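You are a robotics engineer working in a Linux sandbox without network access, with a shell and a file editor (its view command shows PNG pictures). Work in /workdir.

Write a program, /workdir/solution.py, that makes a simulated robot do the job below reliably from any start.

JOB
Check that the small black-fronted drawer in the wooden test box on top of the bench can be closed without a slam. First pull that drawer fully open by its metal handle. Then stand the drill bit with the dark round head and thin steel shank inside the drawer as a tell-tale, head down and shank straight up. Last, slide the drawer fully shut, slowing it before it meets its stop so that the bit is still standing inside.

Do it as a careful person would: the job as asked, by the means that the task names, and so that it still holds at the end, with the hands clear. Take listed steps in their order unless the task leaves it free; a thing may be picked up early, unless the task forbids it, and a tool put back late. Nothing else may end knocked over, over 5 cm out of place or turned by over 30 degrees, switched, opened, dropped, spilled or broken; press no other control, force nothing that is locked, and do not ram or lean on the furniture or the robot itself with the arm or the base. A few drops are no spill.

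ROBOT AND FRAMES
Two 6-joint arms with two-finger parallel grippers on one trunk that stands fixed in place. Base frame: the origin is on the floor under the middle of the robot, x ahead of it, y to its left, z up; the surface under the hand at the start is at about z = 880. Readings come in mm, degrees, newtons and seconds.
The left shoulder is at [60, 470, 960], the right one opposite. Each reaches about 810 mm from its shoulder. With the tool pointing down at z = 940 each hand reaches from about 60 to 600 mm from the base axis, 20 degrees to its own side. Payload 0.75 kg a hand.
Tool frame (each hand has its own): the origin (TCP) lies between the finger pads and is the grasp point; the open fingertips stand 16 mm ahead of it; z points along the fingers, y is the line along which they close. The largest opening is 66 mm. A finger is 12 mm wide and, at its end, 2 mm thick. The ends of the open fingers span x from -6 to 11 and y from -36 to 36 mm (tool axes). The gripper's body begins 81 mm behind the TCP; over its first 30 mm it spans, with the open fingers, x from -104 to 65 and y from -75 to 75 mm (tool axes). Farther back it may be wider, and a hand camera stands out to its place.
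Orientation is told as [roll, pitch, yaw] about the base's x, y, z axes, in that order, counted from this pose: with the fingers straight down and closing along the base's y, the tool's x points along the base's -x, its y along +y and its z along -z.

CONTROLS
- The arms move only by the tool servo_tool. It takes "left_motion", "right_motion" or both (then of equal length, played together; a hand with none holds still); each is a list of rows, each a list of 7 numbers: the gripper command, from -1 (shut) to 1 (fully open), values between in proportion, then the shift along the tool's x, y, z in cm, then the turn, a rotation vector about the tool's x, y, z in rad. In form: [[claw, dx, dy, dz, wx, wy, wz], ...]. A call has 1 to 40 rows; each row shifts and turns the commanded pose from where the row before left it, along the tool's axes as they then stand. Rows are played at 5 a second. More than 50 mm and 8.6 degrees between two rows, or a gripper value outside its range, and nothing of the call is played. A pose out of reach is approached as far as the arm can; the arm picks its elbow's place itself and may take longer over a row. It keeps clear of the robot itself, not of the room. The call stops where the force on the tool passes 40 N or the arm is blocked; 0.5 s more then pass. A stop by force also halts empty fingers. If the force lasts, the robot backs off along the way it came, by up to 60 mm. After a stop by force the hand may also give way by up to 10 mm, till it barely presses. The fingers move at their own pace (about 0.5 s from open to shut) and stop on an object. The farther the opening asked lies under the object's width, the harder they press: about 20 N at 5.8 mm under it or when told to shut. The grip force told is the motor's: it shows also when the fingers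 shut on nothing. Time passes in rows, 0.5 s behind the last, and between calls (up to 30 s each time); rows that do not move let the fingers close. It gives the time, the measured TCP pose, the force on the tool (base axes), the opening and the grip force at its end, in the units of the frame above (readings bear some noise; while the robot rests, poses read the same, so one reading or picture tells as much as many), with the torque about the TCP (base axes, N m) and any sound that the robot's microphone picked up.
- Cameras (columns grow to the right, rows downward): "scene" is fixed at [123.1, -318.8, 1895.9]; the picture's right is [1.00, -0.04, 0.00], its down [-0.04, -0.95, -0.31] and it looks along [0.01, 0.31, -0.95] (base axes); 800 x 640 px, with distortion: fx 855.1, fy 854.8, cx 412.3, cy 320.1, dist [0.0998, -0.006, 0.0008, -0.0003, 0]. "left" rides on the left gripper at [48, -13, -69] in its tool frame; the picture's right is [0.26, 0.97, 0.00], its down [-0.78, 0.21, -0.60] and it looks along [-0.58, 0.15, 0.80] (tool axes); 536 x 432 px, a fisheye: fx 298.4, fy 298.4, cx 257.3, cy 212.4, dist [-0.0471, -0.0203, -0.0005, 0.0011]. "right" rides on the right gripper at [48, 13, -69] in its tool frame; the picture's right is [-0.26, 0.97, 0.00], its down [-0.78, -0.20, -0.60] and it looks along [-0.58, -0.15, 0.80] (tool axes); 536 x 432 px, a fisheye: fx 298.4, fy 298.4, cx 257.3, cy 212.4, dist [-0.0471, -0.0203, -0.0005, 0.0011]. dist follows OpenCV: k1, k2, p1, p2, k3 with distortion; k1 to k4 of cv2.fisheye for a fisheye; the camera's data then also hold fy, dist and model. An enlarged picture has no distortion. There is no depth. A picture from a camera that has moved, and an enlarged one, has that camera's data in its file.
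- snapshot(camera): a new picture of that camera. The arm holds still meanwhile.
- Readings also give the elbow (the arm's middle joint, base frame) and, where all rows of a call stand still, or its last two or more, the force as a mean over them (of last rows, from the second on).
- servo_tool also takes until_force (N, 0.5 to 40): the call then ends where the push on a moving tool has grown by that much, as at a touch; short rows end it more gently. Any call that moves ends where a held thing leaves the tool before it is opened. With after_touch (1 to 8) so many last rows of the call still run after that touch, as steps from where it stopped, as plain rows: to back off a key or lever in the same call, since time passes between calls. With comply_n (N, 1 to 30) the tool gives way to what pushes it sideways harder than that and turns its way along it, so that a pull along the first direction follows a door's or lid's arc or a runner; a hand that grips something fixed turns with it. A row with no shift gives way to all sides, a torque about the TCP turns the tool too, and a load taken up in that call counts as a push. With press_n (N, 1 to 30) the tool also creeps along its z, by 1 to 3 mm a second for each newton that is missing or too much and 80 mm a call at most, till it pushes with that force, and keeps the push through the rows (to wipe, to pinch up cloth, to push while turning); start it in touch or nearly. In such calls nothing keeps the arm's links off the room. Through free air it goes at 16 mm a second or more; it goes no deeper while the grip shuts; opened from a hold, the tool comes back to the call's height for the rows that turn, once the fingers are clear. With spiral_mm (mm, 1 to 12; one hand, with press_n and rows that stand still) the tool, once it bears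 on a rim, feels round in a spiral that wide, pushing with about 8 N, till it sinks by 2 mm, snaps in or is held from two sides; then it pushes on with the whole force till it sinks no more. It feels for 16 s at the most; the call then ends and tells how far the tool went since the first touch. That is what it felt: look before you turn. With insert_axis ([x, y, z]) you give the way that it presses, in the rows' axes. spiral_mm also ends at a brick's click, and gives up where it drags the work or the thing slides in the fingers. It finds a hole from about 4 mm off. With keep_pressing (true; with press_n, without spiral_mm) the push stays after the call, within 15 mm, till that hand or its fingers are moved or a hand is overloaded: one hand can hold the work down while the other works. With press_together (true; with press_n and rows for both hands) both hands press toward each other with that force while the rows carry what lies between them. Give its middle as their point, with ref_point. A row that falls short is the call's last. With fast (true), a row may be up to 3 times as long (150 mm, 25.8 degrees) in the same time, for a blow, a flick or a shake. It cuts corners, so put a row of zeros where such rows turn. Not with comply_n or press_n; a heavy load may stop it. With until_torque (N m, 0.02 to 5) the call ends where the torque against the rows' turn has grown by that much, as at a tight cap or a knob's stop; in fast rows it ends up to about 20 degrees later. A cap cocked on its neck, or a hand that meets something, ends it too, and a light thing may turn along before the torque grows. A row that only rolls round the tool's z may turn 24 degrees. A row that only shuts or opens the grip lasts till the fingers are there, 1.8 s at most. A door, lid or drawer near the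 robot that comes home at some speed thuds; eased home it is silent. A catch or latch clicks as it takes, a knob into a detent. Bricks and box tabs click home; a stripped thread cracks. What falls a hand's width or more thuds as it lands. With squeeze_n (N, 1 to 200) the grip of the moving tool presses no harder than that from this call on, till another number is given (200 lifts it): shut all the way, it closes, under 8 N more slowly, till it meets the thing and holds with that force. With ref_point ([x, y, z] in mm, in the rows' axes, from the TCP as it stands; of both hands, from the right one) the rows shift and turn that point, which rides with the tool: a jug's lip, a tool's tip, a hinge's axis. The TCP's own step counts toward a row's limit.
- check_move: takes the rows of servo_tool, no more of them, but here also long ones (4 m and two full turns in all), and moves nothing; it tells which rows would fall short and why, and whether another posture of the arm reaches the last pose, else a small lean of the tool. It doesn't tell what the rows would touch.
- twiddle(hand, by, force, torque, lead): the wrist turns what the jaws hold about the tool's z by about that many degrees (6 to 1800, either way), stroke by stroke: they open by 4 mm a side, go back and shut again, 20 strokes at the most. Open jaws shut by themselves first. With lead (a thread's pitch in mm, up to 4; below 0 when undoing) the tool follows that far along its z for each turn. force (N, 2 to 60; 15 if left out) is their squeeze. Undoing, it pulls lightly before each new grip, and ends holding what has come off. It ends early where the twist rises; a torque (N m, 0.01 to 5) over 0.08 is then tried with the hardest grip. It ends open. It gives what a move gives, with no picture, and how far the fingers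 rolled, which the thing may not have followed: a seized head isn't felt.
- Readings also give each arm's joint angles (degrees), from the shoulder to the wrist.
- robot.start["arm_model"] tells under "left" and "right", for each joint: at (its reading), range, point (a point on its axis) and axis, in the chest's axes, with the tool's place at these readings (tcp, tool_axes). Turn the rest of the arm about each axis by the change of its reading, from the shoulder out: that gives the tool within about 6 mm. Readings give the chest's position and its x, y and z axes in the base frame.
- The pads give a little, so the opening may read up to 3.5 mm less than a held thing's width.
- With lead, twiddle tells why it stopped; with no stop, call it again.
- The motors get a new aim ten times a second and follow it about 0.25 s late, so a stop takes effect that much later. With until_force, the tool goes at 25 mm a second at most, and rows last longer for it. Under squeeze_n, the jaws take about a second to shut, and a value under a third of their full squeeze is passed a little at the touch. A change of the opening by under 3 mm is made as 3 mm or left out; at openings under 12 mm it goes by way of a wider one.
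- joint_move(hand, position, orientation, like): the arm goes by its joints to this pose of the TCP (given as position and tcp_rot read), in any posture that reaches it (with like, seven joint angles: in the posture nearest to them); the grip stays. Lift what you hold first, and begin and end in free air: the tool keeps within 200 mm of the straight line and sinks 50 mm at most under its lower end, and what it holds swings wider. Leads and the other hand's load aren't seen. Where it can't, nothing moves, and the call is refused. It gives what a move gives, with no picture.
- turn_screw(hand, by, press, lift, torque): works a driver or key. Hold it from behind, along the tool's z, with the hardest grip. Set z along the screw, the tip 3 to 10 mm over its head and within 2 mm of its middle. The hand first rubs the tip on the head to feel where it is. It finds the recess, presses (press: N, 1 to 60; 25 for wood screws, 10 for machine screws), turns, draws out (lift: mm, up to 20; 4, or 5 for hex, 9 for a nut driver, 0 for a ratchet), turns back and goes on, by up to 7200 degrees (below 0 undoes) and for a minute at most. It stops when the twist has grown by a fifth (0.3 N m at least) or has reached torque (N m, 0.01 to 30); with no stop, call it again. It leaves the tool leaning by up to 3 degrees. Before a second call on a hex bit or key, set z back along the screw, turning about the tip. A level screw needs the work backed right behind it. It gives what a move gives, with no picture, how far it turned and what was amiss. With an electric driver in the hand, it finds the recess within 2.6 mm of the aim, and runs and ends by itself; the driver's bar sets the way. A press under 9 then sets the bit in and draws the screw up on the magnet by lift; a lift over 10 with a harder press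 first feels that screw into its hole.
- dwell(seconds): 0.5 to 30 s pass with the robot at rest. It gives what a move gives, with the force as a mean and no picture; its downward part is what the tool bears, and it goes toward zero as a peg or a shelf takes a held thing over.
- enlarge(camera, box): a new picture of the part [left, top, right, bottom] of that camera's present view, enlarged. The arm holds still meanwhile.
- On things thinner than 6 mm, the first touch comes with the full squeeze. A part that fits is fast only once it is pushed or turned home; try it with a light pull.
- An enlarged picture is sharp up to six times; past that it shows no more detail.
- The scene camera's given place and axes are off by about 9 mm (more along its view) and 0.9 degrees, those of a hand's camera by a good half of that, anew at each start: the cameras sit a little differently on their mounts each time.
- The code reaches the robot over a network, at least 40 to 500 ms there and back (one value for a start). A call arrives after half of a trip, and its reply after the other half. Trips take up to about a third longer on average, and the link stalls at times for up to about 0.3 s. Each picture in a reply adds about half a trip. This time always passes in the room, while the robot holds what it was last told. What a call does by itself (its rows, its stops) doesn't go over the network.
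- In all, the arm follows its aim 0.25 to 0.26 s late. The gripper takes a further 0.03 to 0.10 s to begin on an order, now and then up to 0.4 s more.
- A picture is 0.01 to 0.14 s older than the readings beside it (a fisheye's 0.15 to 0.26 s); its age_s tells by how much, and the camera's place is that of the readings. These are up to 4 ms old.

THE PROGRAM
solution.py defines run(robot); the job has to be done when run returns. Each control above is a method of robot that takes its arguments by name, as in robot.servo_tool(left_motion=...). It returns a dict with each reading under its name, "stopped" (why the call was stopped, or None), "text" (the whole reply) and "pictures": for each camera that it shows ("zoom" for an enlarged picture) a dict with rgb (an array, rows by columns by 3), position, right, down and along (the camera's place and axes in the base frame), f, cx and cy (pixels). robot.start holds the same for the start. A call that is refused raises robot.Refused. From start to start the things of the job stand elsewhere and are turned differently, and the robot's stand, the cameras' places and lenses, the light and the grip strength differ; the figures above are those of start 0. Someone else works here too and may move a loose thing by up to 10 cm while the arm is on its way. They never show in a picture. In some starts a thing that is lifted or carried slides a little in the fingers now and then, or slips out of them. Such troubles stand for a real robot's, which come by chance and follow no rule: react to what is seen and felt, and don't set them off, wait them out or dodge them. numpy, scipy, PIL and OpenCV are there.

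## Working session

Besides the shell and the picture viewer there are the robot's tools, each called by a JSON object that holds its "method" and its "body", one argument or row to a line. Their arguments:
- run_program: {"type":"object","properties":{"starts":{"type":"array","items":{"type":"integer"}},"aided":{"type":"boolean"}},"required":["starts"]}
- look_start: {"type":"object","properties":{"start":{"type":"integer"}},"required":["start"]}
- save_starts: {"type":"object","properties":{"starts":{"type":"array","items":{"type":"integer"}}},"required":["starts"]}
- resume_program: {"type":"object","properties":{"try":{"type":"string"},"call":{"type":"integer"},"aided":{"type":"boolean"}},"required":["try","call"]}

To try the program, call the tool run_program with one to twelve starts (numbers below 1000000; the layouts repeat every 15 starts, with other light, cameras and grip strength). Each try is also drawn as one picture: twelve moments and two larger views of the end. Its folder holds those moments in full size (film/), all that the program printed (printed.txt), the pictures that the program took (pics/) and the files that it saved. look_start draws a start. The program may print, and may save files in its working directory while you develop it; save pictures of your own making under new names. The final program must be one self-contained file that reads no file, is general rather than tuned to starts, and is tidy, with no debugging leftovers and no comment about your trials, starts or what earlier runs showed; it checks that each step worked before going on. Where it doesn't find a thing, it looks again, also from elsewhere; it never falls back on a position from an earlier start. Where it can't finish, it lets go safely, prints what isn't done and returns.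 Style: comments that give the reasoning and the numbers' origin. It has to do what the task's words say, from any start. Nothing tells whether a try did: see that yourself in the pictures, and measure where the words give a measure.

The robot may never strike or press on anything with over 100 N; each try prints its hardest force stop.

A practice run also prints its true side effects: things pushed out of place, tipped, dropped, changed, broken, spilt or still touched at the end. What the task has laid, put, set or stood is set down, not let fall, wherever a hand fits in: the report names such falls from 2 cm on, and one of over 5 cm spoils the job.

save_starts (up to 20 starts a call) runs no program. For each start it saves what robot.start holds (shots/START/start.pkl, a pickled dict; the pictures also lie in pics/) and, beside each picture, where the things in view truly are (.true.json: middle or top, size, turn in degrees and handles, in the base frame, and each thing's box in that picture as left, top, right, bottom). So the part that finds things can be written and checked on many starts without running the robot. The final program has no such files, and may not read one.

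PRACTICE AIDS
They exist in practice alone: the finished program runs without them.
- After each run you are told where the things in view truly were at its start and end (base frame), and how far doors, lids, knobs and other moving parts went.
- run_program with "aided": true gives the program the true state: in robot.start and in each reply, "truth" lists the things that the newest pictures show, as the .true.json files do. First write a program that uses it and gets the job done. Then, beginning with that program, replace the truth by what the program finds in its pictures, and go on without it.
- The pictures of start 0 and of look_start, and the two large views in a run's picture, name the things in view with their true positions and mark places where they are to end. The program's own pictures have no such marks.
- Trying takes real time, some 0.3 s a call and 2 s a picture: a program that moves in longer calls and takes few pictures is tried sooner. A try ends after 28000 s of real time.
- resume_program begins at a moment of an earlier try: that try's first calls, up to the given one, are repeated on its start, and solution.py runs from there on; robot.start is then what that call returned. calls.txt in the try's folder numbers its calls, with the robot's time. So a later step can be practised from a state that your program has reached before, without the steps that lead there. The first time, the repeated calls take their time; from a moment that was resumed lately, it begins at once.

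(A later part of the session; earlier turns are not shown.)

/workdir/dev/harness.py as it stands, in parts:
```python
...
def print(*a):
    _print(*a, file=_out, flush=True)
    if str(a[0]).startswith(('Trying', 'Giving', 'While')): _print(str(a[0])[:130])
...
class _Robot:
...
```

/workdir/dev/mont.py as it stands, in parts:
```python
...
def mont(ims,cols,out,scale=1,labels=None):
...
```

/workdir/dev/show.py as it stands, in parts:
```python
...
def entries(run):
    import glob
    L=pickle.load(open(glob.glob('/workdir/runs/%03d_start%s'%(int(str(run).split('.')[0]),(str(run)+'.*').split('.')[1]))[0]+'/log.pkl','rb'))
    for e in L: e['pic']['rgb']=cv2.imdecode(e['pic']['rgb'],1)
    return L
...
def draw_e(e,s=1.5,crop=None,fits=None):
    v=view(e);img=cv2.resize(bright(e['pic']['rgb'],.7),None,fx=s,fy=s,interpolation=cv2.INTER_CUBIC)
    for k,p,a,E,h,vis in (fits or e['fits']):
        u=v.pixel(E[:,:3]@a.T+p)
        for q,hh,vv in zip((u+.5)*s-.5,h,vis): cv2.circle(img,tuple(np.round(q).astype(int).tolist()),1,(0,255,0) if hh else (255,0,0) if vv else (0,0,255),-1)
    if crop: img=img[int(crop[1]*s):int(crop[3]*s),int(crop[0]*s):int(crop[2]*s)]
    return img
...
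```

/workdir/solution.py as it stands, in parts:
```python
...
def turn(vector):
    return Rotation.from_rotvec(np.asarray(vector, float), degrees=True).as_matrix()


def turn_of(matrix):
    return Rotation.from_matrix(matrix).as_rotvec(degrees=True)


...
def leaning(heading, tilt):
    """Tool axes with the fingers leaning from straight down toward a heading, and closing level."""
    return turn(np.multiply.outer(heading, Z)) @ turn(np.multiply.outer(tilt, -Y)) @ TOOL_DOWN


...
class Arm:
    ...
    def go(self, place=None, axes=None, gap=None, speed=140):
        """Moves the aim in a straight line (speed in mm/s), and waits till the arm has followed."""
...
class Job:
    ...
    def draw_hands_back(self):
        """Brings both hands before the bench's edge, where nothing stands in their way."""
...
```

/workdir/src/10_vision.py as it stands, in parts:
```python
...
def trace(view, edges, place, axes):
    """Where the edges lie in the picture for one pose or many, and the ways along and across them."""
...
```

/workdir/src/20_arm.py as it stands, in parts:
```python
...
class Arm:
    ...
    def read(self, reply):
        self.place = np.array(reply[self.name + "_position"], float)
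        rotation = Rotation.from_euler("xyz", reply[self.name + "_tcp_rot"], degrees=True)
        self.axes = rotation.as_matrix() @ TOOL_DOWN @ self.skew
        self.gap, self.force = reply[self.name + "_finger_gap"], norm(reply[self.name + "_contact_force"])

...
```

{"method": "run_program", "body": {
  "starts": [1,6,8,9,10,11,12,13,14],
  "aided": true
}}

```text
start 1: the program ran to its end; ended at 181 s after 115 calls; force stops 0; side effects: none; picture: runs/019_start1/film.png
truly, at the start (base frame, mm): test drawer middle [523.0, 160.0, 937.0], slid to 0.0 (shut 0.0, open 220.0); 26 mm cup bit middle [261.0, -328.0, 914.0], turned 126.0 degrees; runner tester switch middle [397.0, -40.0, 978.0], turned to -0.0 degrees (shut 0.0, open 90.0); runner tester zero button middle [403.0, -40.0, 920.0], slid to -0.0 (shut 0.0, open 5.0); white divider middle [370.0, 692.0, 887.0], turned 180.0 degrees; branding press ram middle [469.0, -310.0, 1043.0], slid to -0.0 (shut 0.0, open 44.0); grooved carcass middle [370.0, 502.0, 927.0], turned 180.0 degrees; cable hole sample middle [570.0, 702.0, 890.0], turned 180.0 degrees; cable sleeve middle [540.0, 592.0, 894.0], turned -180.0 degrees; blank plaque middle [289.0, -442.0, 889.0], turned -90.0 degrees; branding press lever middle [473.0, -365.0, 1280.0], turned to -0.0 degrees (shut 0.0, open 80.0); die heater switch middle [347.0, -465.0, 928.0], turned to -0.0 degrees (shut 0.0, open 90.0); dowels drawer middle [444.0, 94.0, 716.0], slid to 0.0 (shut 0.0, open 336.0); mortised block middle [590.0, 482.0, 899.0], turned 180.0 degrees
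truly, at the end (base frame, mm): test drawer middle [523.0, 160.0, 937.0], slid to -0.0 (shut 0.0, open 220.0); 26 mm cup bit middle [476.0, 131.0, 953.0], turned -139.0 degrees; runner tester switch middle [397.0, -40.0, 978.0], turned to -0.0 degrees (shut 0.0, open 90.0); runner tester zero button middle [403.0, -40.0, 920.0], slid to -0.0 (shut 0.0, open 5.0); dowels drawer middle [444.0, 94.0, 716.0], slid to 0.0 (shut 0.0, open 336.0); branding press ram middle [469.0, -310.0, 1043.0], slid to -0.0 (shut 0.0, open 44.0); grooved carcass middle [370.0, 502.0, 927.0], turned 180.0 degrees; blank plaque middle [289.0, -442.0, 889.0], turned -90.0 degrees; die heater switch middle [347.0, -465.0, 928.0], turned to -0.0 degrees (shut 0.0, open 90.0); branding press lever middle [473.0, -365.0, 1280.0], turned to -0.0 degrees (shut 0.0, open 80.0)
truly, parts that move: test drawer slides from 0 (shut) to 220 (open) mm: 0 at the start, 0 to 220 on the way, -0 at the end; runner tester switch turns from 0 (shut) to 90 (open) degrees: -0 at the start, -0 to -0 on the way, -0 at the end; runner tester zero button slides from 0 (shut) to 5 (open) mm: -0 at the start, -0 to -0 on the way, -0 at the end; branding press ram slides from 0 (shut) to 44 (open) mm: -0 at the start, -0 to -0 on the way, -0 at the end; branding press lever turns from 0 (shut) to 80 (open) degrees: -0 at the start, -0 to -0 on the way, -0 at the end; die heater switch turns from 0 (shut) to 90 (open) degrees: -0 at the start, -0 to -0 on the way, -0 at the end; dowels drawer slides from 0 (shut) to 336 (open) mm: 0 at the start, 0 to 0 on the way, 0 at the end; screws drawer slides from 0 (shut) to 336 (open) mm: 0 at the start, 0 to 0 on the way, 0 at the end

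start 6: the program ran to its end; ended at 186 s after 111 calls; force stops 0; side effects: none; picture: runs/019_start6/film.png
truly, at the start (base frame, mm): test drawer middle [523.0, 160.0, 937.0], slid to 0.0 (shut 0.0, open 220.0); 26 mm cup bit middle [359.0, -197.0, 914.0], turned 110.0 degrees; runner tester switch middle [397.0, -40.0, 978.0], turned to -0.0 degrees (shut 0.0, open 90.0); runner tester zero button middle [403.0, -40.0, 920.0], slid to -0.0 (shut 0.0, open 5.0); grooved carcass middle [370.0, 502.0, 927.0], turned 180.0 degrees; branding press ram middle [469.0, -310.0, 1043.0], slid to -0.0 (shut 0.0, open 44.0); dowels drawer middle [444.0, 94.0, 716.0], slid to 0.0 (shut 0.0, open 336.0)
truly, at the end (base frame, mm): test drawer middle [523.0, 160.0, 937.0], slid to -0.0 (shut 0.0, open 220.0); 26 mm cup bit middle [493.0, 124.0, 953.0], turned 120.0 degrees; runner tester switch middle [397.0, -40.0, 978.0], turned to -0.0 degrees (shut 0.0, open 90.0); runner tester zero button middle [403.0, -40.0, 920.0], slid to -0.0 (shut 0.0, open 5.0); branding press ram middle [469.0, -310.0, 1043.0], slid to -0.0 (shut 0.0, open 44.0); dowels drawer middle [444.0, 94.0, 716.0], slid to 0.0 (shut 0.0, open 336.0); grooved carcass middle [370.0, 502.0, 927.0], turned 180.0 degrees; die heater switch middle [347.0, -465.0, 928.0], turned to -0.0 degrees (shut 0.0, open 90.0); branding press lever middle [473.0, -365.0, 1280.0], turned to -0.0 degrees (shut 0.0, open 80.0); blank plaque middle [289.0, -480.0, 889.0], turned -90.0 degrees
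truly, parts that move: test drawer slides from 0 (shut) to 220 (open) mm: 0 at the start, 0 to 220 on the way, -0 at the end; runner tester switch turns from 0 (shut) to 90 (open) degrees: -0 at the start, -0 to -0 on the way, -0 at the end; runner tester zero button slides from 0 (shut) to 5 (open) mm: -0 at the start, -0 to -0 on the way, -0 at the end; branding press ram slides from 0 (shut) to 44 (open) mm: -0 at the start, -0 to -0 on the way, -0 at the end; dowels drawer slides from 0 (shut) to 336 (open) mm: 0 at the start, 0 to 0 on the way, 0 at the end; die heater switch turns from 0 (shut) to 90 (open) degrees: -0 at the start, -0 to -0 on the way, -0 at the end; thickness gauge ram slides from 0 (shut) to 45 (open) mm: 0 at the start, 0 to 0 on the way, 0 at the end; branding press lever turns from 0 (shut) to 80 (open) degrees: -0 at the start, -0 to -0 on the way, -0 at the end

start 8: the program ran to its end; ended at 210 s after 124 calls; force stops 0; side effects: none; picture: runs/019_start8/film.png
truly, at the start (base frame, mm): test drawer middle [523.0, 160.0, 937.0], slid to 0.0 (shut 0.0, open 220.0); 26 mm cup bit middle [401.0, -183.0, 914.0], turned 46.0 degrees; runner tester switch middle [397.0, -40.0, 978.0], turned to -0.0 degrees (shut 0.0, open 90.0); runner tester zero button middle [403.0, -40.0, 920.0], slid to -0.0 (shut 0.0, open 5.0); grooved carcass middle [370.0, 502.0, 927.0], turned 180.0 degrees; branding press ram middle [469.0, -310.0, 1043.0], slid to -0.0 (shut 0.0, open 44.0); blank plaque middle [289.0, -326.0, 889.0], turned -90.0 degrees; dowels drawer middle [444.0, 94.0, 716.0], slid to 0.0 (shut 0.0, open 336.0); die heater switch middle [347.0, -465.0, 928.0], turned to -0.0 degrees (shut 0.0, open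 90.0)
truly, at the end (base frame, mm): test drawer middle [523.0, 160.0, 937.0], slid to -0.0 (shut 0.0, open 220.0); 26 mm cup bit middle [492.0, 126.0, 953.0], turned 85.0 degrees; runner tester switch middle [397.0, -40.0, 978.0], turned to -0.0 degrees (shut 0.0, open 90.0); runner tester zero button middle [403.0, -40.0, 920.0], slid to -0.0 (shut 0.0, open 5.0); blank plaque middle [289.0, -326.0, 889.0], turned -90.0 degrees; branding press ram middle [469.0, -310.0, 1043.0], slid to -0.0 (shut 0.0, open 44.0); dowels drawer middle [444.0, 94.0, 716.0], slid to 0.0 (shut 0.0, open 336.0); grooved carcass middle [370.0, 502.0, 927.0], turned 180.0 degrees; die heater switch middle [347.0, -465.0, 928.0], turned to -0.0 degrees (shut 0.0, open 90.0); branding press lever middle [473.0, -365.0, 1280.0], turned to -0.0 degrees (shut 0.0, open 80.0)
truly, parts that move: test drawer slides from 0 (shut) to 220 (open) mm: 0 at the start, 0 to 220 on the way, -0 at the end; runner tester switch turns from 0 (shut) to 90 (open) degrees: -0 at the start, -0 to -0 on the way, -0 at the end; runner tester zero button slides from 0 (shut) to 5 (open) mm: -0 at the start, -0 to -0 on the way, -0 at the end; branding press ram slides from 0 (shut) to 44 (open) mm: -0 at the start, -0 to -0 on the way, -0 at the end; dowels drawer slides from 0 (shut) to 336 (open) mm: 0 at the start, 0 to 0 on the way, 0 at the end; die heater switch turns from 0 (shut) to 90 (open) degrees: -0 at the start, -0 to -0 on the way, -0 at the end; branding press lever turns from 0 (shut) to 80 (open) degrees: -0 at the start, -0 to -0 on the way, -0 at the end; thickness gauge ram slides from 0 (shut) to 45 (open) mm: 0 at the start, 0 to 0 on the way, 0 at the end

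start 9: the program ran to its end; ended at 205 s after 108 calls; force stops 0; side effects: none; picture: runs/019_start9/film.png
truly, at the start (base frame, mm): test drawer middle [523.0, 160.0, 937.0], slid to 0.0 (shut 0.0, open 220.0); 26 mm cup bit middle [325.0, -325.0, 914.0], turned -129.0 degrees; runner tester switch middle [397.0, -40.0, 978.0], turned to -0.0 degrees (shut 0.0, open 90.0); white divider middle [370.0, 692.0, 887.0], turned 180.0 degrees; runner tester zero button middle [403.0, -40.0, 920.0], slid to -0.0 (shut 0.0, open 5.0); branding press ram middle [469.0, -310.0, 1043.0], slid to -0.0 (shut 0.0, open 44.0); grooved carcass middle [370.0, 502.0, 927.0], turned 180.0 degrees; cable hole sample middle [570.0, 702.0, 890.0], turned 180.0 degrees; cable sleeve middle [540.0, 592.0, 894.0], turned -180.0 degrees; branding press lever middle [473.0, -365.0, 1280.0], turned to -0.0 degrees (shut 0.0, open 80.0); blank plaque middle [289.0, -423.0, 889.0], turned -90.0 degrees; tenon test piece middle [630.0, 592.0, 925.0], turned 180.0 degrees; die heater switch middle [347.0, -465.0, 928.0], turned to -0.0 degrees (shut 0.0, open 90.0); mortised block middle [590.0, 482.0, 899.0], turned 180.0 degrees
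truly, at the end (base frame, mm): test drawer middle [523.0, 160.0, 937.0], slid to -0.0 (shut 0.0, open 220.0); 26 mm cup bit middle [489.0, 125.0, 953.0], turned -42.0 degrees; runner tester switch middle [397.0, -40.0, 978.0], turned to -0.0 degrees (shut 0.0, open 90.0); runner tester zero button middle [403.0, -40.0, 920.0], slid to -0.0 (shut 0.0, open 5.0); dowels drawer middle [444.0, 94.0, 716.0], slid to 0.0 (shut 0.0, open 336.0); branding press ram middle [469.0, -310.0, 1043.0], slid to -0.0 (shut 0.0, open 44.0); blank plaque middle [289.0, -423.0, 889.0], turned -90.0 degrees; die heater switch middle [347.0, -465.0, 928.0], turned to -0.0 degrees (shut 0.0, open 90.0); branding press lever middle [473.0, -365.0, 1280.0], turned to -0.0 degrees (shut 0.0, open 80.0)
truly, parts that move: test drawer slides from 0 (shut) to 220 (open) mm: 0 at the start, 0 to 220 on the way, -0 at the end; runner tester switch turns from 0 (shut) to 90 (open) degrees: -0 at the start, -0 to -0 on the way, -0 at the end; runner tester zero button slides from 0 (shut) to 5 (open) mm: -0 at the start, -0 to -0 on the way, -0 at the end; branding press ram slides from 0 (shut) to 44 (open) mm: -0 at the start, -0 to -0 on the way, -0 at the end; branding press lever turns from 0 (shut) to 80 (open) degrees: -0 at the start, -0 to -0 on the way, -0 at the end; die heater switch turns from 0 (shut) to 90 (open) degrees: -0 at the start, -0 to -0 on the way, -0 at the end; dowels drawer slides from 0 (shut) to 336 (open) mm: 0 at the start, 0 to 0 on the way, 0 at the end; screws drawer slides from 0 (shut) to 336 (open) mm: 0 at the start, 0 to 0 on the way, 0 at the end

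start 10: the program ran to its end; ended at 166 s after 112 calls; force stops 0; side effects: none; picture: runs/019_start10/film.png
truly, at the start (base frame, mm): test drawer middle [523.0, 110.0, 937.0], slid to 0.0 (shut 0.0, open 220.0); 26 mm cup bit middle [361.0, -149.0, 914.0], turned 75.0 degrees; runner tester switch middle [397.0, -90.0, 978.0], turned to -0.0 degrees (shut 0.0, open 90.0); runner tester zero button middle [403.0, -90.0, 920.0], slid to -0.0 (shut 0.0, open 5.0); grooved carcass middle [370.0, 452.0, 927.0], turned 180.0 degrees; branding press ram middle [469.0, -360.0, 1043.0], slid to -0.0 (shut 0.0, open 44.0); dowels drawer middle [444.0, 44.0, 716.0], slid to 0.0 (shut 0.0, open 336.0); blank plaque middle [289.0, -406.0, 889.0], turned -90.0 degrees
truly, at the end (base frame, mm): test drawer middle [523.0, 110.0, 937.0], slid to -0.0 (shut 0.0, open 220.0); 26 mm cup bit middle [542.0, 125.0, 953.0], turned 132.0 degrees; runner tester switch middle [397.0, -90.0, 978.0], turned to -0.0 degrees (shut 0.0, open 90.0); runner tester zero button middle [403.0, -90.0, 920.0], slid to -0.0 (shut 0.0, open 5.0); blank plaque middle [289.0, -406.0, 889.0], turned -90.0 degrees; dowels drawer middle [444.0, 44.0, 716.0], slid to 0.0 (shut 0.0, open 336.0); branding press ram middle [469.0, -360.0, 1043.0], slid to -0.0 (shut 0.0, open 44.0); grooved carcass middle [370.0, 452.0, 927.0], turned 180.0 degrees; die heater switch middle [347.0, -515.0, 928.0], turned to -0.0 degrees (shut 0.0, open 90.0); branding press lever middle [473.0, -415.0, 1280.0], turned to -0.0 degrees (shut 0.0, open 80.0)
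truly, parts that move: test drawer slides from 0 (shut) to 220 (open) mm: 0 at the start, 0 to 220 on the way, -0 at the end; runner tester switch turns from 0 (shut) to 90 (open) degrees: -0 at the start, -0 to -0 on the way, -0 at the end; runner tester zero button slides from 0 (shut) to 5 (open) mm: -0 at the start, -0 to -0 on the way, -0 at the end; branding press ram slides from 0 (shut) to 44 (open) mm: -0 at the start, -0 to -0 on the way, -0 at the end; dowels drawer slides from 0 (shut) to 336 (open) mm: 0 at the start, 0 to 0 on the way, 0 at the end; die heater switch turns from 0 (shut) to 90 (open) degrees: -0 at the start, -0 to -0 on the way, -0 at the end; branding press lever turns from 0 (shut) to 80 (open) degrees: -0 at the start, -0 to -0 on the way, -0 at the end; screws drawer slides from 0 (shut) to 336 (open) mm: 0 at the start, 0 to 0 on the way, 0 at the end

start 11: the program ran to its end; ended at 170 s after 106 calls; force stops 0; side effects: none; picture: runs/019_start11/film.png
truly, at the start (base frame, mm): test drawer middle [523.0, 110.0, 937.0], slid to 0.0 (shut 0.0, open 220.0); 26 mm cup bit middle [279.0, -286.0, 914.0], turned -178.0 degrees; runner tester switch middle [397.0, -90.0, 978.0], turned to -0.0 degrees (shut 0.0, open 90.0); runner tester zero button middle [403.0, -90.0, 920.0], slid to -0.0 (shut 0.0, open 5.0); branding press ram middle [469.0, -360.0, 1043.0], slid to -0.0 (shut 0.0, open 44.0); branding press lever middle [473.0, -415.0, 1280.0], turned to -0.0 degrees (shut 0.0, open 80.0); grooved carcass middle [370.0, 452.0, 927.0], turned 180.0 degrees; die heater switch middle [347.0, -515.0, 928.0], turned to -0.0 degrees (shut 0.0, open 90.0); dowels drawer middle [444.0, 44.0, 716.0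], slid to 0.0 (shut 0.0, open 336.0); blank plaque middle [289.0, -511.0, 889.0], turned -90.0 degrees
truly, at the end (base frame, mm): test drawer middle [523.0, 110.0, 937.0], slid to -0.0 (shut 0.0, open 220.0); 26 mm cup bit middle [540.0, 127.0, 953.0], turned -152.0 degrees; runner tester switch middle [397.0, -90.0, 978.0], turned to -0.0 degrees (shut 0.0, open 90.0); runner tester zero button middle [403.0, -90.0, 920.0], slid to -0.0 (shut 0.0, open 5.0); branding press ram middle [469.0, -360.0, 1043.0], slid to -0.0 (shut 0.0, open 44.0); dowels drawer middle [444.0, 44.0, 716.0], slid to 0.0 (shut 0.0, open 336.0); grooved carcass middle [370.0, 452.0, 927.0], turned 180.0 degrees; blank plaque middle [289.0, -511.0, 889.0], turned -90.0 degrees; die heater switch middle [347.0, -515.0, 928.0], turned to -0.0 degrees (shut 0.0, open 90.0); branding press lever middle [473.0, -415.0, 1280.0], turned to -0.0 degrees (shut 0.0, open 80.0)
truly, parts that move: test drawer slides from 0 (shut) to 220 (open) mm: 0 at the start, 0 to 220 on the way, -0 at the end; runner tester switch turns from 0 (shut) to 90 (open) degrees: -0 at the start, -0 to -0 on the way, -0 at the end; runner tester zero button slides from 0 (shut) to 5 (open) mm: -0 at the start, -0 to -0 on the way, -0 at the end; branding press ram slides from 0 (shut) to 44 (open) mm: -0 at the start, -0 to -0 on the way, -0 at the end; branding press lever turns from 0 (shut) to 80 (open) degrees: -0 at the start, -0 to -0 on the way, -0 at the end; die heater switch turns from 0 (shut) to 90 (open) degrees: -0 at the start, -0 to -0 on the way, -0 at the end; dowels drawer slides from 0 (shut) to 336 (open) mm: 0 at the start, 0 to 0 on the way, 0 at the end; screws drawer slides from 0 (shut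) to 336 (open) mm: 0 at the start, 0 to 0 on the way, 0 at the end

start 12: the program ran to its end; ended at 319 s after 179 calls; force stops 0; side effects: none; picture: runs/019_start12/film.png
truly, at the start (base frame, mm): test drawer middle [523.0, 160.0, 937.0], slid to 0.0 (shut 0.0, open 220.0); 26 mm cup bit middle [308.0, -256.0, 914.0], turned 130.0 degrees; runner tester switch middle [397.0, -40.0, 978.0], turned to -0.0 degrees (shut 0.0, open 90.0); runner tester zero button middle [403.0, -40.0, 920.0], slid to -0.0 (shut 0.0, open 5.0); branding press ram middle [469.0, -310.0, 1043.0], slid to -0.0 (shut 0.0, open 44.0); blank plaque middle [289.0, -407.0, 889.0], turned -90.0 degrees; branding press lever middle [473.0, -365.0, 1280.0], turned to -0.0 degrees (shut 0.0, open 80.0); dowels drawer middle [444.0, 94.0, 716.0], slid to 0.0 (shut 0.0, open 336.0); die heater switch middle [347.0, -465.0, 928.0], turned to -0.0 degrees (shut 0.0, open 90.0)
truly, at the end (base frame, mm): test drawer middle [523.0, 160.0, 937.0], slid to -0.0 (shut 0.0, open 220.0); 26 mm cup bit middle [479.0, 131.0, 953.0], turned -166.0 degrees; runner tester switch middle [397.0, -40.0, 978.0], turned to -0.0 degrees (shut 0.0, open 90.0); runner tester zero button middle [403.0, -40.0, 920.0], slid to -0.0 (shut 0.0, open 5.0); branding press ram middle [469.0, -310.0, 1043.0], slid to -0.0 (shut 0.0, open 44.0); dowels drawer middle [444.0, 94.0, 716.0], slid to 0.0 (shut 0.0, open 336.0); blank plaque middle [289.0, -407.0, 889.0], turned -90.0 degrees; die heater switch middle [347.0, -465.0, 928.0], turned to -0.0 degrees (shut 0.0, open 90.0); branding press lever middle [473.0, -365.0, 1280.0], turned to -0.0 degrees (shut 0.0, open 80.0)
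truly, parts that move: test drawer slides from 0 (shut) to 220 (open) mm: 0 at the start, 0 to 220 on the way, -0 at the end; runner tester switch turns from 0 (shut) to 90 (open) degrees: -0 at the start, -0 to -0 on the way, -0 at the end; runner tester zero button slides from 0 (shut) to 5 (open) mm: -0 at the start, -0 to -0 on the way, -0 at the end; branding press ram slides from 0 (shut) to 44 (open) mm: -0 at the start, -0 to -0 on the way, -0 at the end; branding press lever turns from 0 (shut) to 80 (open) degrees: -0 at the start, -0 to -0 on the way, -0 at the end; dowels drawer slides from 0 (shut) to 336 (open) mm: 0 at the start, 0 to 0 on the way, 0 at the end; die heater switch turns from 0 (shut) to 90 (open) degrees: -0 at the start, -0 to -0 on the way, -0 at the end; screws drawer slides from 0 (shut) to 336 (open) mm: 0 at the start, 0 to 0 on the way, 0 at the end
Trying again: the bit slid in the fingers.
Trying again: the bit slid in the fingers.

start 13: the program ran to its end; ended at 206 s after 109 calls; force stops 0; side effects: none; picture: runs/019_start13/film.png
truly, at the start (base frame, mm): test drawer middle [623.0, 60.0, 937.0], slid to 0.0 (shut 0.0, open 220.0); 26 mm cup bit middle [365.0, -89.0, 914.0], turned -100.0 degrees; runner tester switch middle [497.0, -140.0, 978.0], turned to -0.0 degrees (shut 0.0, open 90.0); blank plaque middle [389.0, -281.0, 889.0], turned -90.0 degrees; runner tester zero button middle [503.0, -140.0, 920.0], slid to -0.0 (shut 0.0, open 5.0); grooved carcass middle [470.0, 402.0, 927.0], turned 180.0 degrees; branding press ram middle [569.0, -410.0, 1043.0], slid to -0.0 (shut 0.0, open 44.0); dowels drawer middle [544.0, -6.0, 716.0], slid to 0.0 (shut 0.0, open 336.0)
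truly, at the end (base frame, mm): test drawer middle [623.0, 60.0, 937.0], slid to -0.0 (shut 0.0, open 220.0); 26 mm cup bit middle [618.0, 68.0, 953.0], turned -86.0 degrees; runner tester switch middle [497.0, -140.0, 978.0], turned to -0.0 degrees (shut 0.0, open 90.0); blank plaque middle [389.0, -281.0, 889.0], turned -90.0 degrees; runner tester zero button middle [503.0, -140.0, 920.0], slid to -0.0 (shut 0.0, open 5.0); branding press ram middle [569.0, -410.0, 1043.0], slid to -0.0 (shut 0.0, open 44.0); dowels drawer middle [544.0, -6.0, 716.0], slid to 0.0 (shut 0.0, open 336.0); grooved carcass middle [470.0, 402.0, 927.0], turned 180.0 degrees; die heater switch middle [447.0, -565.0, 928.0], turned to -0.0 degrees (shut 0.0, open 90.0); branding press lever middle [573.0, -465.0, 1280.0], turned to -0.0 degrees (shut 0.0, open 80.0)
truly, parts that move: test drawer slides from 0 (shut) to 220 (open) mm: 0 at the start, 0 to 220 on the way, -0 at the end; runner tester switch turns from 0 (shut) to 90 (open) degrees: -0 at the start, -0 to -0 on the way, -0 at the end; runner tester zero button slides from 0 (shut) to 5 (open) mm: -0 at the start, -0 to -0 on the way, -0 at the end; branding press ram slides from 0 (shut) to 44 (open) mm: -0 at the start, -0 to -0 on the way, -0 at the end; dowels drawer slides from 0 (shut) to 336 (open) mm: 0 at the start, 0 to 0 on the way, 0 at the end; branding press lever turns from 0 (shut) to 80 (open) degrees: -0 at the start, -0 to -0 on the way, -0 at the end; die heater switch turns from 0 (shut) to 90 (open) degrees: -0 at the start, -0 to -0 on the way, -0 at the end; screws drawer slides from 0 (shut) to 336 (open) mm: 0 at the start, 0 to 0 on the way, 0 at the end

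start 14: the program ran to its end; ended at 200 s after 106 calls; force stops 0; side effects: none; picture: runs/019_start14/film.png
truly, at the start (base frame, mm): test drawer middle [523.0, 110.0, 937.0], slid to 0.0 (shut 0.0, open 220.0); 26 mm cup bit middle [257.0, -420.0, 914.0], turned -118.0 degrees; runner tester switch middle [397.0, -90.0, 978.0], turned to -0.0 degrees (shut 0.0, open 90.0); white divider middle [370.0, 642.0, 887.0], turned 180.0 degrees; runner tester zero button middle [403.0, -90.0, 920.0], slid to -0.0 (shut 0.0, open 5.0); branding press ram middle [469.0, -360.0, 1043.0], slid to -0.0 (shut 0.0, open 44.0); grooved carcass middle [370.0, 452.0, 927.0], turned 180.0 degrees; cable hole sample middle [570.0, 652.0, 890.0], turned 180.0 degrees; tenon test piece middle [630.0, 542.0, 925.0], turned 180.0 degrees; branding press lever middle [473.0, -415.0, 1280.0], turned to -0.0 degrees (shut 0.0, open 80.0); die heater switch middle [347.0, -515.0, 928.0], turned to -0.0 degrees (shut 0.0, open 90.0); mortised block middle [590.0, 432.0, 899.0], turned 180.0 degrees; blank plaque middle [289.0, -525.0, 889.0], turned -90.0 degrees; dowels drawer middle [444.0, 44.0, 716.0], slid to 0.0 (shut 0.0, open 336.0); crimping press lever middle [737.0, 510.0, 1120.0], turned to -0.0 degrees (shut 0.0, open 80.0)
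truly, at the end (base frame, mm): test drawer middle [523.0, 110.0, 937.0], slid to -0.0 (shut 0.0, open 220.0); 26 mm cup bit middle [535.0, 124.0, 953.0], turned -47.0 degrees; runner tester switch middle [397.0, -90.0, 978.0], turned to -0.0 degrees (shut 0.0, open 90.0); runner tester zero button middle [403.0, -90.0, 920.0], slid to -0.0 (shut 0.0, open 5.0); branding press ram middle [469.0, -360.0, 1043.0], slid to -0.0 (shut 0.0, open 44.0); dowels drawer middle [444.0, 44.0, 716.0], slid to 0.0 (shut 0.0, open 336.0); grooved carcass middle [370.0, 452.0, 927.0], turned 180.0 degrees; die heater switch middle [347.0, -515.0, 928.0], turned to -0.0 degrees (shut 0.0, open 90.0); branding press lever middle [473.0, -415.0, 1280.0], turned to -0.0 degrees (shut 0.0, open 80.0); blank plaque middle [289.0, -525.0, 889.0], turned -90.0 degrees
truly, parts that move: test drawer slides from 0 (shut) to 220 (open) mm: 0 at the start, 0 to 220 on the way, -0 at the end; runner tester switch turns from 0 (shut) to 90 (open) degrees: -0 at the start, -0 to -0 on the way, -0 at the end; runner tester zero button slides from 0 (shut) to 5 (open) mm: -0 at the start, -0 to -0 on the way, -0 at the end; branding press ram slides from 0 (shut) to 44 (open) mm: -0 at the start, -0 to -0 on the way, -0 at the end; branding press lever turns from 0 (shut) to 80 (open) degrees: -0 at the start, -0 to -0 on the way, -0 at the end; die heater switch turns from 0 (shut) to 90 (open) degrees: -0 at the start, -0 to -0 on the way, -0 at the end; dowels drawer slides from 0 (shut) to 336 (open) mm: 0 at the start, 0 to 0 on the way, 0 at the end; crimping press lever turns from 0 (shut) to 80 (open) degrees: -0 at the start, -0 to -0 on the way, -0 at the end
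```

```bash
cd /workdir; cat > dev/sum.py <<'E'
import sys,re,glob
for d in sorted(sum((glob.glob('runs/%s*'%a) for a in sys.argv[1:]),[])):
    try: L=open(d+'/trace.txt').read().split('\n')
    except: continue
    o=[];mf=0
    for l in L:
        if l.startswith('plan'): o.append('| '+' '.join(l.split('] ')[1].split()))
        elif l.startswith('held'):
            m=re.search(r'\] (\S+) H(\d+) foot \[\s*(\S+)\s+(\S+)\s+(\S+?)\s*\] share (\S+) (.*)',l)
            o.append('%s/%s/%d%s'%(m[2],m[7].split()[-1],float(m[5]),'?' if float(m[6])<.75 else ''))
        elif l.startswith(('Try','Giv','Whi','Trace')): o.append('<'+l[:70]+'>')
        elif '!!' in l: o.append('<'+l.strip()[:110]+'>')
        m=re.search(r'F\[\s*(\S+)\s+(\S+)\s+(\S+?)\s*\]',l)
        if m: mf=max(mf,sum(float(x)**2 for x in m.groups())**.5)
    print(d[5:],'maxF%.0f'%mf,' '.join(o))
E
python3 dev/sum.py 019
```

```text
019_start1 maxF32 | h0 t30 H36 room61.2 36/1/-69 36/1/-36 37/5/-27 36/4/51 36/7/58 36/5/10 36/5/-11 36/0/-38?
019_start10 maxF33 | h10 t38 H44 room13.0 44/0/-72 44/2/-42 44/2/-33 44/4/-24 44/3/51 45/4/60 44/4/14 44/4/-9 45/2/-32
019_start11 maxF32 | h35 t30 H36 room48.6 36/0/-76 36/2/-35 36/2/-25 36/0/47 36/2/58 36/1/11 36/1/-14 36/1/-28
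019_start12 maxF29 | h0 t30 H36 room20.4 36/0/-70 36/1/-38 81/2/-69 81/2/-48 81/2/-49 80/1/-71 <Trying again: the bit slid in the fingers.> | h55 t30 H36 room33.0 36/1/-70 58/0/-68 58/0/-60 58/1/-59 58/1/-65 <Trying again: the bit slid in the fingers.> | h55 t30 H36 room31.6 36/0/-69 36/2/-46 36/2/-24 35/1/57 35/4/60 35/1/14 39/2/-17 39/0/-31
019_start13 maxF37 | h35 t26 H36 room70.3 36/0/-75 36/2/-44 36/2/-37 39/2/-29 39/1/48 41/2/58 41/2/12 41/2/-10 41/0/-28
019_start14 maxF30 | h0 t28 H36 room59.8 36/1/-75 36/1/-34 36/4/-29 37/2/48 40/3/52 40/3/9 40/3/-19 40/0/-24
019_start6 maxF37 | h70 t28 H52 room12.6 52/4/-71? 49/6/-36 49/7/-32 49/8/-26 49/8/63 49/10/58 49/8/15 49/7/-21 50/3/-28
019_start8 maxF35 | h20 t28 H52 room10.6 52/1/-71 59/1/-48 59/1/-31 60/4/-25 60/3/68 60/6/60 60/4/13 60/3/-11 60/1/-33
019_start9 maxF34 | h0 t30 H52 room17.7 52/1/-72 52/1/-38? 52/3/-23 52/2/63 52/4/59 52/3/17 52/2/-15 52/0/-30
```

```bash
cd /workdir; awk '/^held/{c++} c>=1 && c<=7' runs/019_start12/trace.txt | cut -c1-150 | grep -v "bit err" | head -44; python3 - <<'E'
import sys; sys.path.insert(0,'/workdir/dev')
from show import *
L=[e for e in entries('19.12') if e['who'].startswith('check_bit')][1:5]
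mont([draw_e(e,1,(130,40,400,330)) for e in L],4,'/workdir/view/a.png',1,[str(e['n']) for e in L])
E
```

```text
held [19.4 -0.3 30.7] 35.4 H36 foot [ -53.1 -415.6  -70.2] share 0.93 [308.0, -255.0, 914.0] 0
 45 R pick_bit<put_bit_in      t91 p[ 307.9 -250.8  953.6] lag[2.2 1.8 7.4] r1.1 F[  0   1 -12] g8.8 f21
held [18.9 -0.  31. ] 34.4 H36 foot [ -55.7 -421.   -38.9] share 0.86 [305.0, -259.0, 943.0] 1
place r8.0 [-110.  -34.  -29.] h90 t30 H35 room9.0
 47 R carry<carry_beside       t98 p[290.9   2.5 968.2] lag[ 0.7  3.9 -2.5] r0.1 F[-10 -14  -4] g8.8 f21
held [40.9 -1.4 69.9] 31.4 H81 foot [ -71.4 -167.2  -69. ] share 0.92 [294.0, -3.0, 922.0] 2
 49 R carry<set_down           t101 p[289.1 -22.2 989.6] lag[0.4 2.7 5.8] r0.7 F[ -1 -10  -8] g8.8 f21
held [40.9 -1.7 70.5] 31.2 H81 foot [ -70.8 -192.8  -48.2] share 0.94 [291.0, -33.0, 938.0] 2
 51 R carry<set_down           t104 p[289.8 -19.9 988.5] lag[-0.8  0.5 -5.6] r0.6 F[2 4 5] g8.8 f21
held [41.  -1.7 70.5] 31.2 H81 foot [ -69.4 -189.3  -49.4] share 0.93 [292.0, -30.0, 937.0] 2
 53 R feel<set_down            t106 p[289.6 -20.  987. ] lag[-0.6  0.6 -6.6] r0.5 F[2 5 5] g8.8 f21
 54 R feel<set_down            t107 p[289.4 -20.3 985.4] lag[-0.4  0.9 -7.5] r0.5 F[2 4 5] g8.8 f21
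 55 R feel<set_down            t108 p[289.7 -19.8 983.6] lag[-0.7  0.4 -8.2] r0.7 F[1 2 6] g8.8 f21
 56 R feel<set_down            t110 p[289.4 -20.  980.5] lag[-0.4  0.6 -7.6] r0.8 F[1 2 6] g8.8 f21
 57 R feel<set_down            t111 p[289.2 -19.7 978.2] lag[-0.2  0.3 -7.8] r0.7 F[1 3 6] g8.8 f21
 58 R feel<set_down            t112 p[289.4 -19.7 974.9] lag[-0.4  0.3 -7. ] r0.7 F[1 3 6] g8.8 f21
 59 R feel<set_down            t114 p[289.5 -20.1 971.8] lag[-0.5  0.7 -6.4] r0.7 F[ 0 -2  4] g8.8 f21
 60 R feel<set_down            t115 p[289.5 -19.8 969.9] lag[-0.5  0.4 -7. ] r0.7 F[2 3 6] g8.8 f21
 61 R feel<set_down            t117 p[289.1 -19.8 967.6] lag[-0.1  0.4 -7.2] r0.8 F[0 1 5] g8.8 f21
 62 R feel<set_down            t118 p[289.8 -19.2 966.5] lag[-0.8 -0.2 -8.6] r1.0 F[1 1 7] g8.8 f21
 63 R feel<set_down            t120 p[290.9 -18.8 966.3] lag[ -1.9  -0.6 -10.9] r1.3 F[-1 -1  8] g8.8 f22
 64 R feel<set_down            t121 p[291.4 -18.8 966.1] lag[ -2.4  -0.6 -13.2] r1.4 F[ 1  3 12] g8.8 f21
 65 R feel<set_down            t122 p[291.7 -17.6 966.3] lag[ -2.7  -1.8 -15.9] r1.8 F[ 1  8 15] g8.8 f22
 66 R feel<set_down            t124 p[291.  -19.4 965.8] lag[-2.   0.  -6.8] r1.0 F[-1 -6  1] g8.8 f21
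held [42.3 -0.6 68.7] 32.9 H80 foot [ -70.3 -188.4  -71.1] share 0.86 [293.0, -29.0, 915.0] 1
 68 R set_down<mend_grip       t126 p[290.7 -20.7 965.2] lag[-1.7  1.3 -6.2] r0.7 F[0 0 3] g31.7 f0
 69 R withdraw<set_down        t127 p[289.  -23.  966.6] lag[-0.   3.6  6.6] r0.7 F[-2 -8 -7] g31.7 f0
 70 R withdraw<set_down        t129 p[270.1 -33.  997.1] lag[-1.4  1.9 14.5] r1.6 F[ 1  1 -9] g31.7 f0
Trying again: the bit slid in the fingers.
 71 R withdraw<raise_right_hand t131 p[270.1 -32.9 998.2] lag[-1.4  1.8 13.4] r1.6 F[ 0  1 -8] g31.7 f0
 72 R withdraw<raise_right_hand t132 p[ 255.3  -41.4 1027.2] lag[-2.4  1.2 14.3] r1.6 F[ 2  0 -9] g31.7 f0
 73 R raise_right_hand<persist t134 p[ 254.3  -40.5 1052. ] lag[-1.4  0.3 13.4] r1.6 F[ 2  0 -9] g31.7 f0
 74 R watch_bench<find_bit     t136 p[ 214.  -110.8 1079.8] lag[-2.5  0.8 10.6] r1.7 F[ 1  0 -8] g65.8 f0
 76 R pick_bit<put_bit_in      t146 p[ 259.4  -64.9 1010.3] lag[-0.3  0.4 -2.4] r0.2 F[3 7 6] g65.8 f0
plan r13.1 [ -68.7 -186.5  -68. ] h55 t30 H36 room33.0
 78 R lower_to<pick_bit        t153 p[272.5 -46.  963.8] lag[ 0.1  0.6 -7.4] r0.5 F[-1  2  6] g31.7 f0
 80 R lower_to<pick_bit        t155 p[280.4 -33.4 933.1] lag[ 1.7  3.  -2. ] r0.4 F[ -5 -12   0] g31.7 f0
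 82 R bring<pick_bit           t158 p[292.1 -19.7 920.9] lag[ 0.5  3.1 -1.7] r0.3 F[ -8 -12   1] g31.7 f0
 84 R pick_bit<put_bit_in      t160 p[292.7 -18.3 921.9] lag[-0.1  1.7 -2.7] r0.4 F[-4 -6  4] g8.8 f21
held [20.1 -0.4 30.2] 34.7 H36 foot [ -71.2 -189.8  -70.5] share 0.83 [295.0, -29.0, 915.0] 1
 86 R pick_bit<put_bit_in      t163 p[292.4 -19.4 943.8] lag[ 0.2  2.8 17.4] r1.8 F[  0   0 -11] g8.8 f20
```

View /workdir/view/a.png

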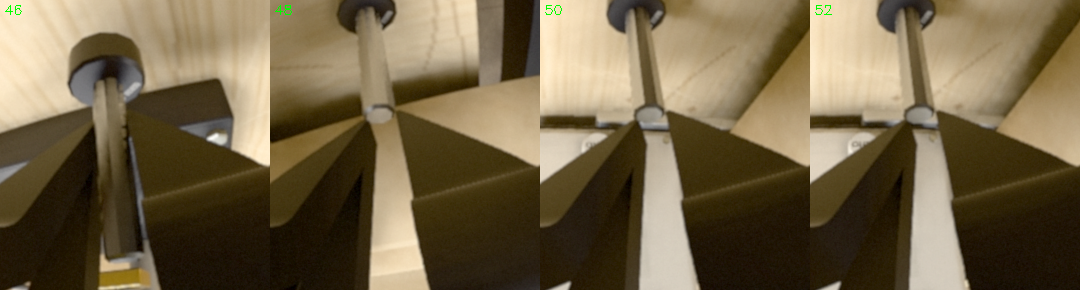

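```bash
cd /workdir; cat > dev/exp.py <<'E'

def run(robot):
    R = _Robot(robot); job = Job(R); right = job.right; job.draw_hands_back(); job.left.go([170, 250, 1085])
    def chk(place, axes, n=30):
        shift = right.aim_axes.T @ (np.array(place) - right.aim); spin = turn_of(right.aim_axes.T @ axes)
        rows = [[1, *(shift / n / 10 @ turn(spin * i / n)), *np.radians(spin / n)] for i in range(n)]
        return robot.check_move(right_motion=np.array(rows).tolist())
    right.go([250, -200, 1050], leaning(0, 15))
    first = True
    for place in ([300, -250, 960], [300, -50, 960], [420, -150, 960]):
        for h in (-179, -150, -120, -90, 120, 150, 179):
            r = chk(place, leaning(h, 0))
            if first: _print(r.keys(), r['text']); first = False
            print(place, h, r['text'][:200])
    for place in ([280, -140, 935], [280, -60, 935], [380, -60, 935], [380, -190, 935]):
        for h in (0, 30):
            for t in (75, 92):
                print(place, h, t, chk(place, leaning(h, t))['text'][:200])
E
cat src/*.py dev/harness.py dev/exp.py > solution.py
```

```text
(no output)
```

{"method": "run_program", "body": {
  "starts": [0],
  "aided": true
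}}

```text
start 0: the program ran to its end; ended at 13 s after 40 calls; force stops 0; side effects: none; picture: runs/020_start0/film.png
truly, at the start (base frame, mm): test drawer middle [523.0, 110.0, 937.0], slid to 0.0 (shut 0.0, open 220.0); 26 mm cup bit middle [291.0, -266.0, 914.0], turned -130.0 degrees; runner tester switch middle [397.0, -90.0, 978.0], turned to -0.0 degrees (shut 0.0, open 90.0); runner tester zero button middle [403.0, -90.0, 920.0], slid to -0.0 (shut 0.0, open 5.0); branding press ram middle [469.0, -360.0, 1043.0], slid to -0.0 (shut 0.0, open 44.0); blank plaque middle [289.0, -435.0, 889.0], turned -90.0 degrees; dowels drawer middle [444.0, 44.0, 716.0], slid to 0.0 (shut 0.0, open 336.0); die heater switch middle [347.0, -515.0, 928.0], turned to -0.0 degrees (shut 0.0, open 90.0)
truly, at the end (base frame, mm): test drawer middle [523.0, 110.0, 937.0], slid to 0.0 (shut 0.0, open 220.0); 26 mm cup bit middle [291.0, -266.0, 914.0], turned -130.0 degrees; runner tester switch middle [397.0, -90.0, 978.0], turned to -0.0 degrees (shut 0.0, open 90.0); runner tester zero button middle [403.0, -90.0, 920.0], slid to -0.0 (shut 0.0, open 5.0); branding press ram middle [469.0, -360.0, 1043.0], slid to -0.0 (shut 0.0, open 44.0); blank plaque middle [289.0, -435.0, 889.0], turned -90.0 degrees; die heater switch middle [347.0, -515.0, 928.0], turned to -0.0 degrees (shut 0.0, open 90.0); branding press lever middle [473.0, -415.0, 1280.0], turned to -0.0 degrees (shut 0.0, open 80.0)
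truly, parts that move: test drawer slides from 0 (shut) to 220 (open) mm: 0 at the start, 0 to 0 on the way, 0 at the end; runner tester switch turns from 0 (shut) to 90 (open) degrees: -0 at the start, -0 to -0 on the way, -0 at the end; runner tester zero button slides from 0 (shut) to 5 (open) mm: -0 at the start, -0 to -0 on the way, -0 at the end; branding press ram slides from 0 (shut) to 44 (open) mm: -0 at the start, -0 to -0 on the way, -0 at the end; dowels drawer slides from 0 (shut) to 336 (open) mm: 0 at the start, 0 to 0 on the way, 0 at the end; die heater switch turns from 0 (shut) to 90 (open) degrees: -0 at the start, -0 to -0 on the way, -0 at the end; branding press lever turns from 0 (shut) to 80 (open) degrees: -0 at the start, -0 to -0 on the way, -0 at the end
dict_keys(['stopped', 'text', 'right hand would fall short', 'truth', 'pictures']) right hand would fall short: row 22, 23, 24, 25, 26, 27, 28, 29, 30 (row 22: joint 6 at its end (1 is at the shoulder); short by 3.0 mm and 5.0 degrees; another posture of the arm reaches the last pose)
```

```bash
cd /workdir; grep "^\[" runs/020_start0/trace.txt | cut -c1-190
```

```text
[300, -250, 960] -179 right hand would fall short: row 22, 23, 24, 25, 26, 27, 28, 29, 30 (row 22: joint 6 at its end (1 is at the shoulder); short by 3.0 mm and 5.0 degrees; another posture
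[300, -250, 960] -150 right hand would fall short: row 27, 28, 29, 30 (row 27: joint 6 at its end (1 is at the shoulder); short by 3.0 mm and 5.0 degrees; another posture of the arm reaches 
[300, -250, 960] -120 every row is in reach
[300, -250, 960] -90 every row is in reach
[300, -250, 960] 120 every row is in reach
[300, -250, 960] 150 every row is in reach
[300, -250, 960] 179 every row is in reach
[300, -50, 960] -179 right hand would fall short: row 20, 21, 22, 23, 24, 25, 26, 27, 28, 29, 30 (row 20: joint 6 at its end (1 is at the shoulder); short by 6.0 mm and 6.0 degrees; another 
[300, -50, 960] -150 right hand would fall short: row 24, 25, 26, 27, 28, 29, 30 (row 24: joint 6 at its end (1 is at the shoulder); short by 6.0 mm and 5.0 degrees; another posture of the a
[300, -50, 960] -120 right hand would fall short: row 30 (row 30: joint 6 at its end (1 is at the shoulder); short by 6.0 mm and 5.0 degrees; no clear posture reaches the last pose from here
[300, -50, 960] -90 every row is in reach
[300, -50, 960] 120 every row is in reach
[300, -50, 960] 150 every row is in reach
[300, -50, 960] 179 every row is in reach
[420, -150, 960] -179 right hand would fall short: row 22, 23, 24, 25, 26, 27, 28, 29, 30 (row 22: joint 6 at its end (1 is at the shoulder); short by 3.0 mm and 4.0 degrees; another posture
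[420, -150, 960] -150 right hand would fall short: row 27, 28, 29, 30 (row 27: joint 6 at its end (1 is at the shoulder); short by 3.0 mm and 3.0 degrees; another posture of the arm reaches 
[420, -150, 960] -120 every row is in reach
[420, -150, 960] -90 every row is in reach
[420, -150, 960] 120 every row is in reach
[420, -150, 960] 150 every row is in reach
[420, -150, 960] 179 every row is in reach
[280, -140, 935] 0 75 every row is in reach
[280, -140, 935] 0 92 every row is in reach
[280, -140, 935] 30 75 every row is in reach
[280, -140, 935] 30 92 every row is in reach
[280, -60, 935] 0 75 every row is in reach
[280, -60, 935] 0 92 every row is in reach
[280, -60, 935] 30 75 every row is in reach
[280, -60, 935] 30 92 every row is in reach
[380, -60, 935] 0 75 every row is in reach
[380, -60, 935] 0 92 every row is in reach
[380, -60, 935] 30 75 every row is in reach
[380, -60, 935] 30 92 every row is in reach
[380, -190, 935] 0 75 every row is in reach
[380, -190, 935] 0 92 every row is in reach
[380, -190, 935] 30 75 every row is in reach
[380, -190, 935] 30 92 every row is in reach
```

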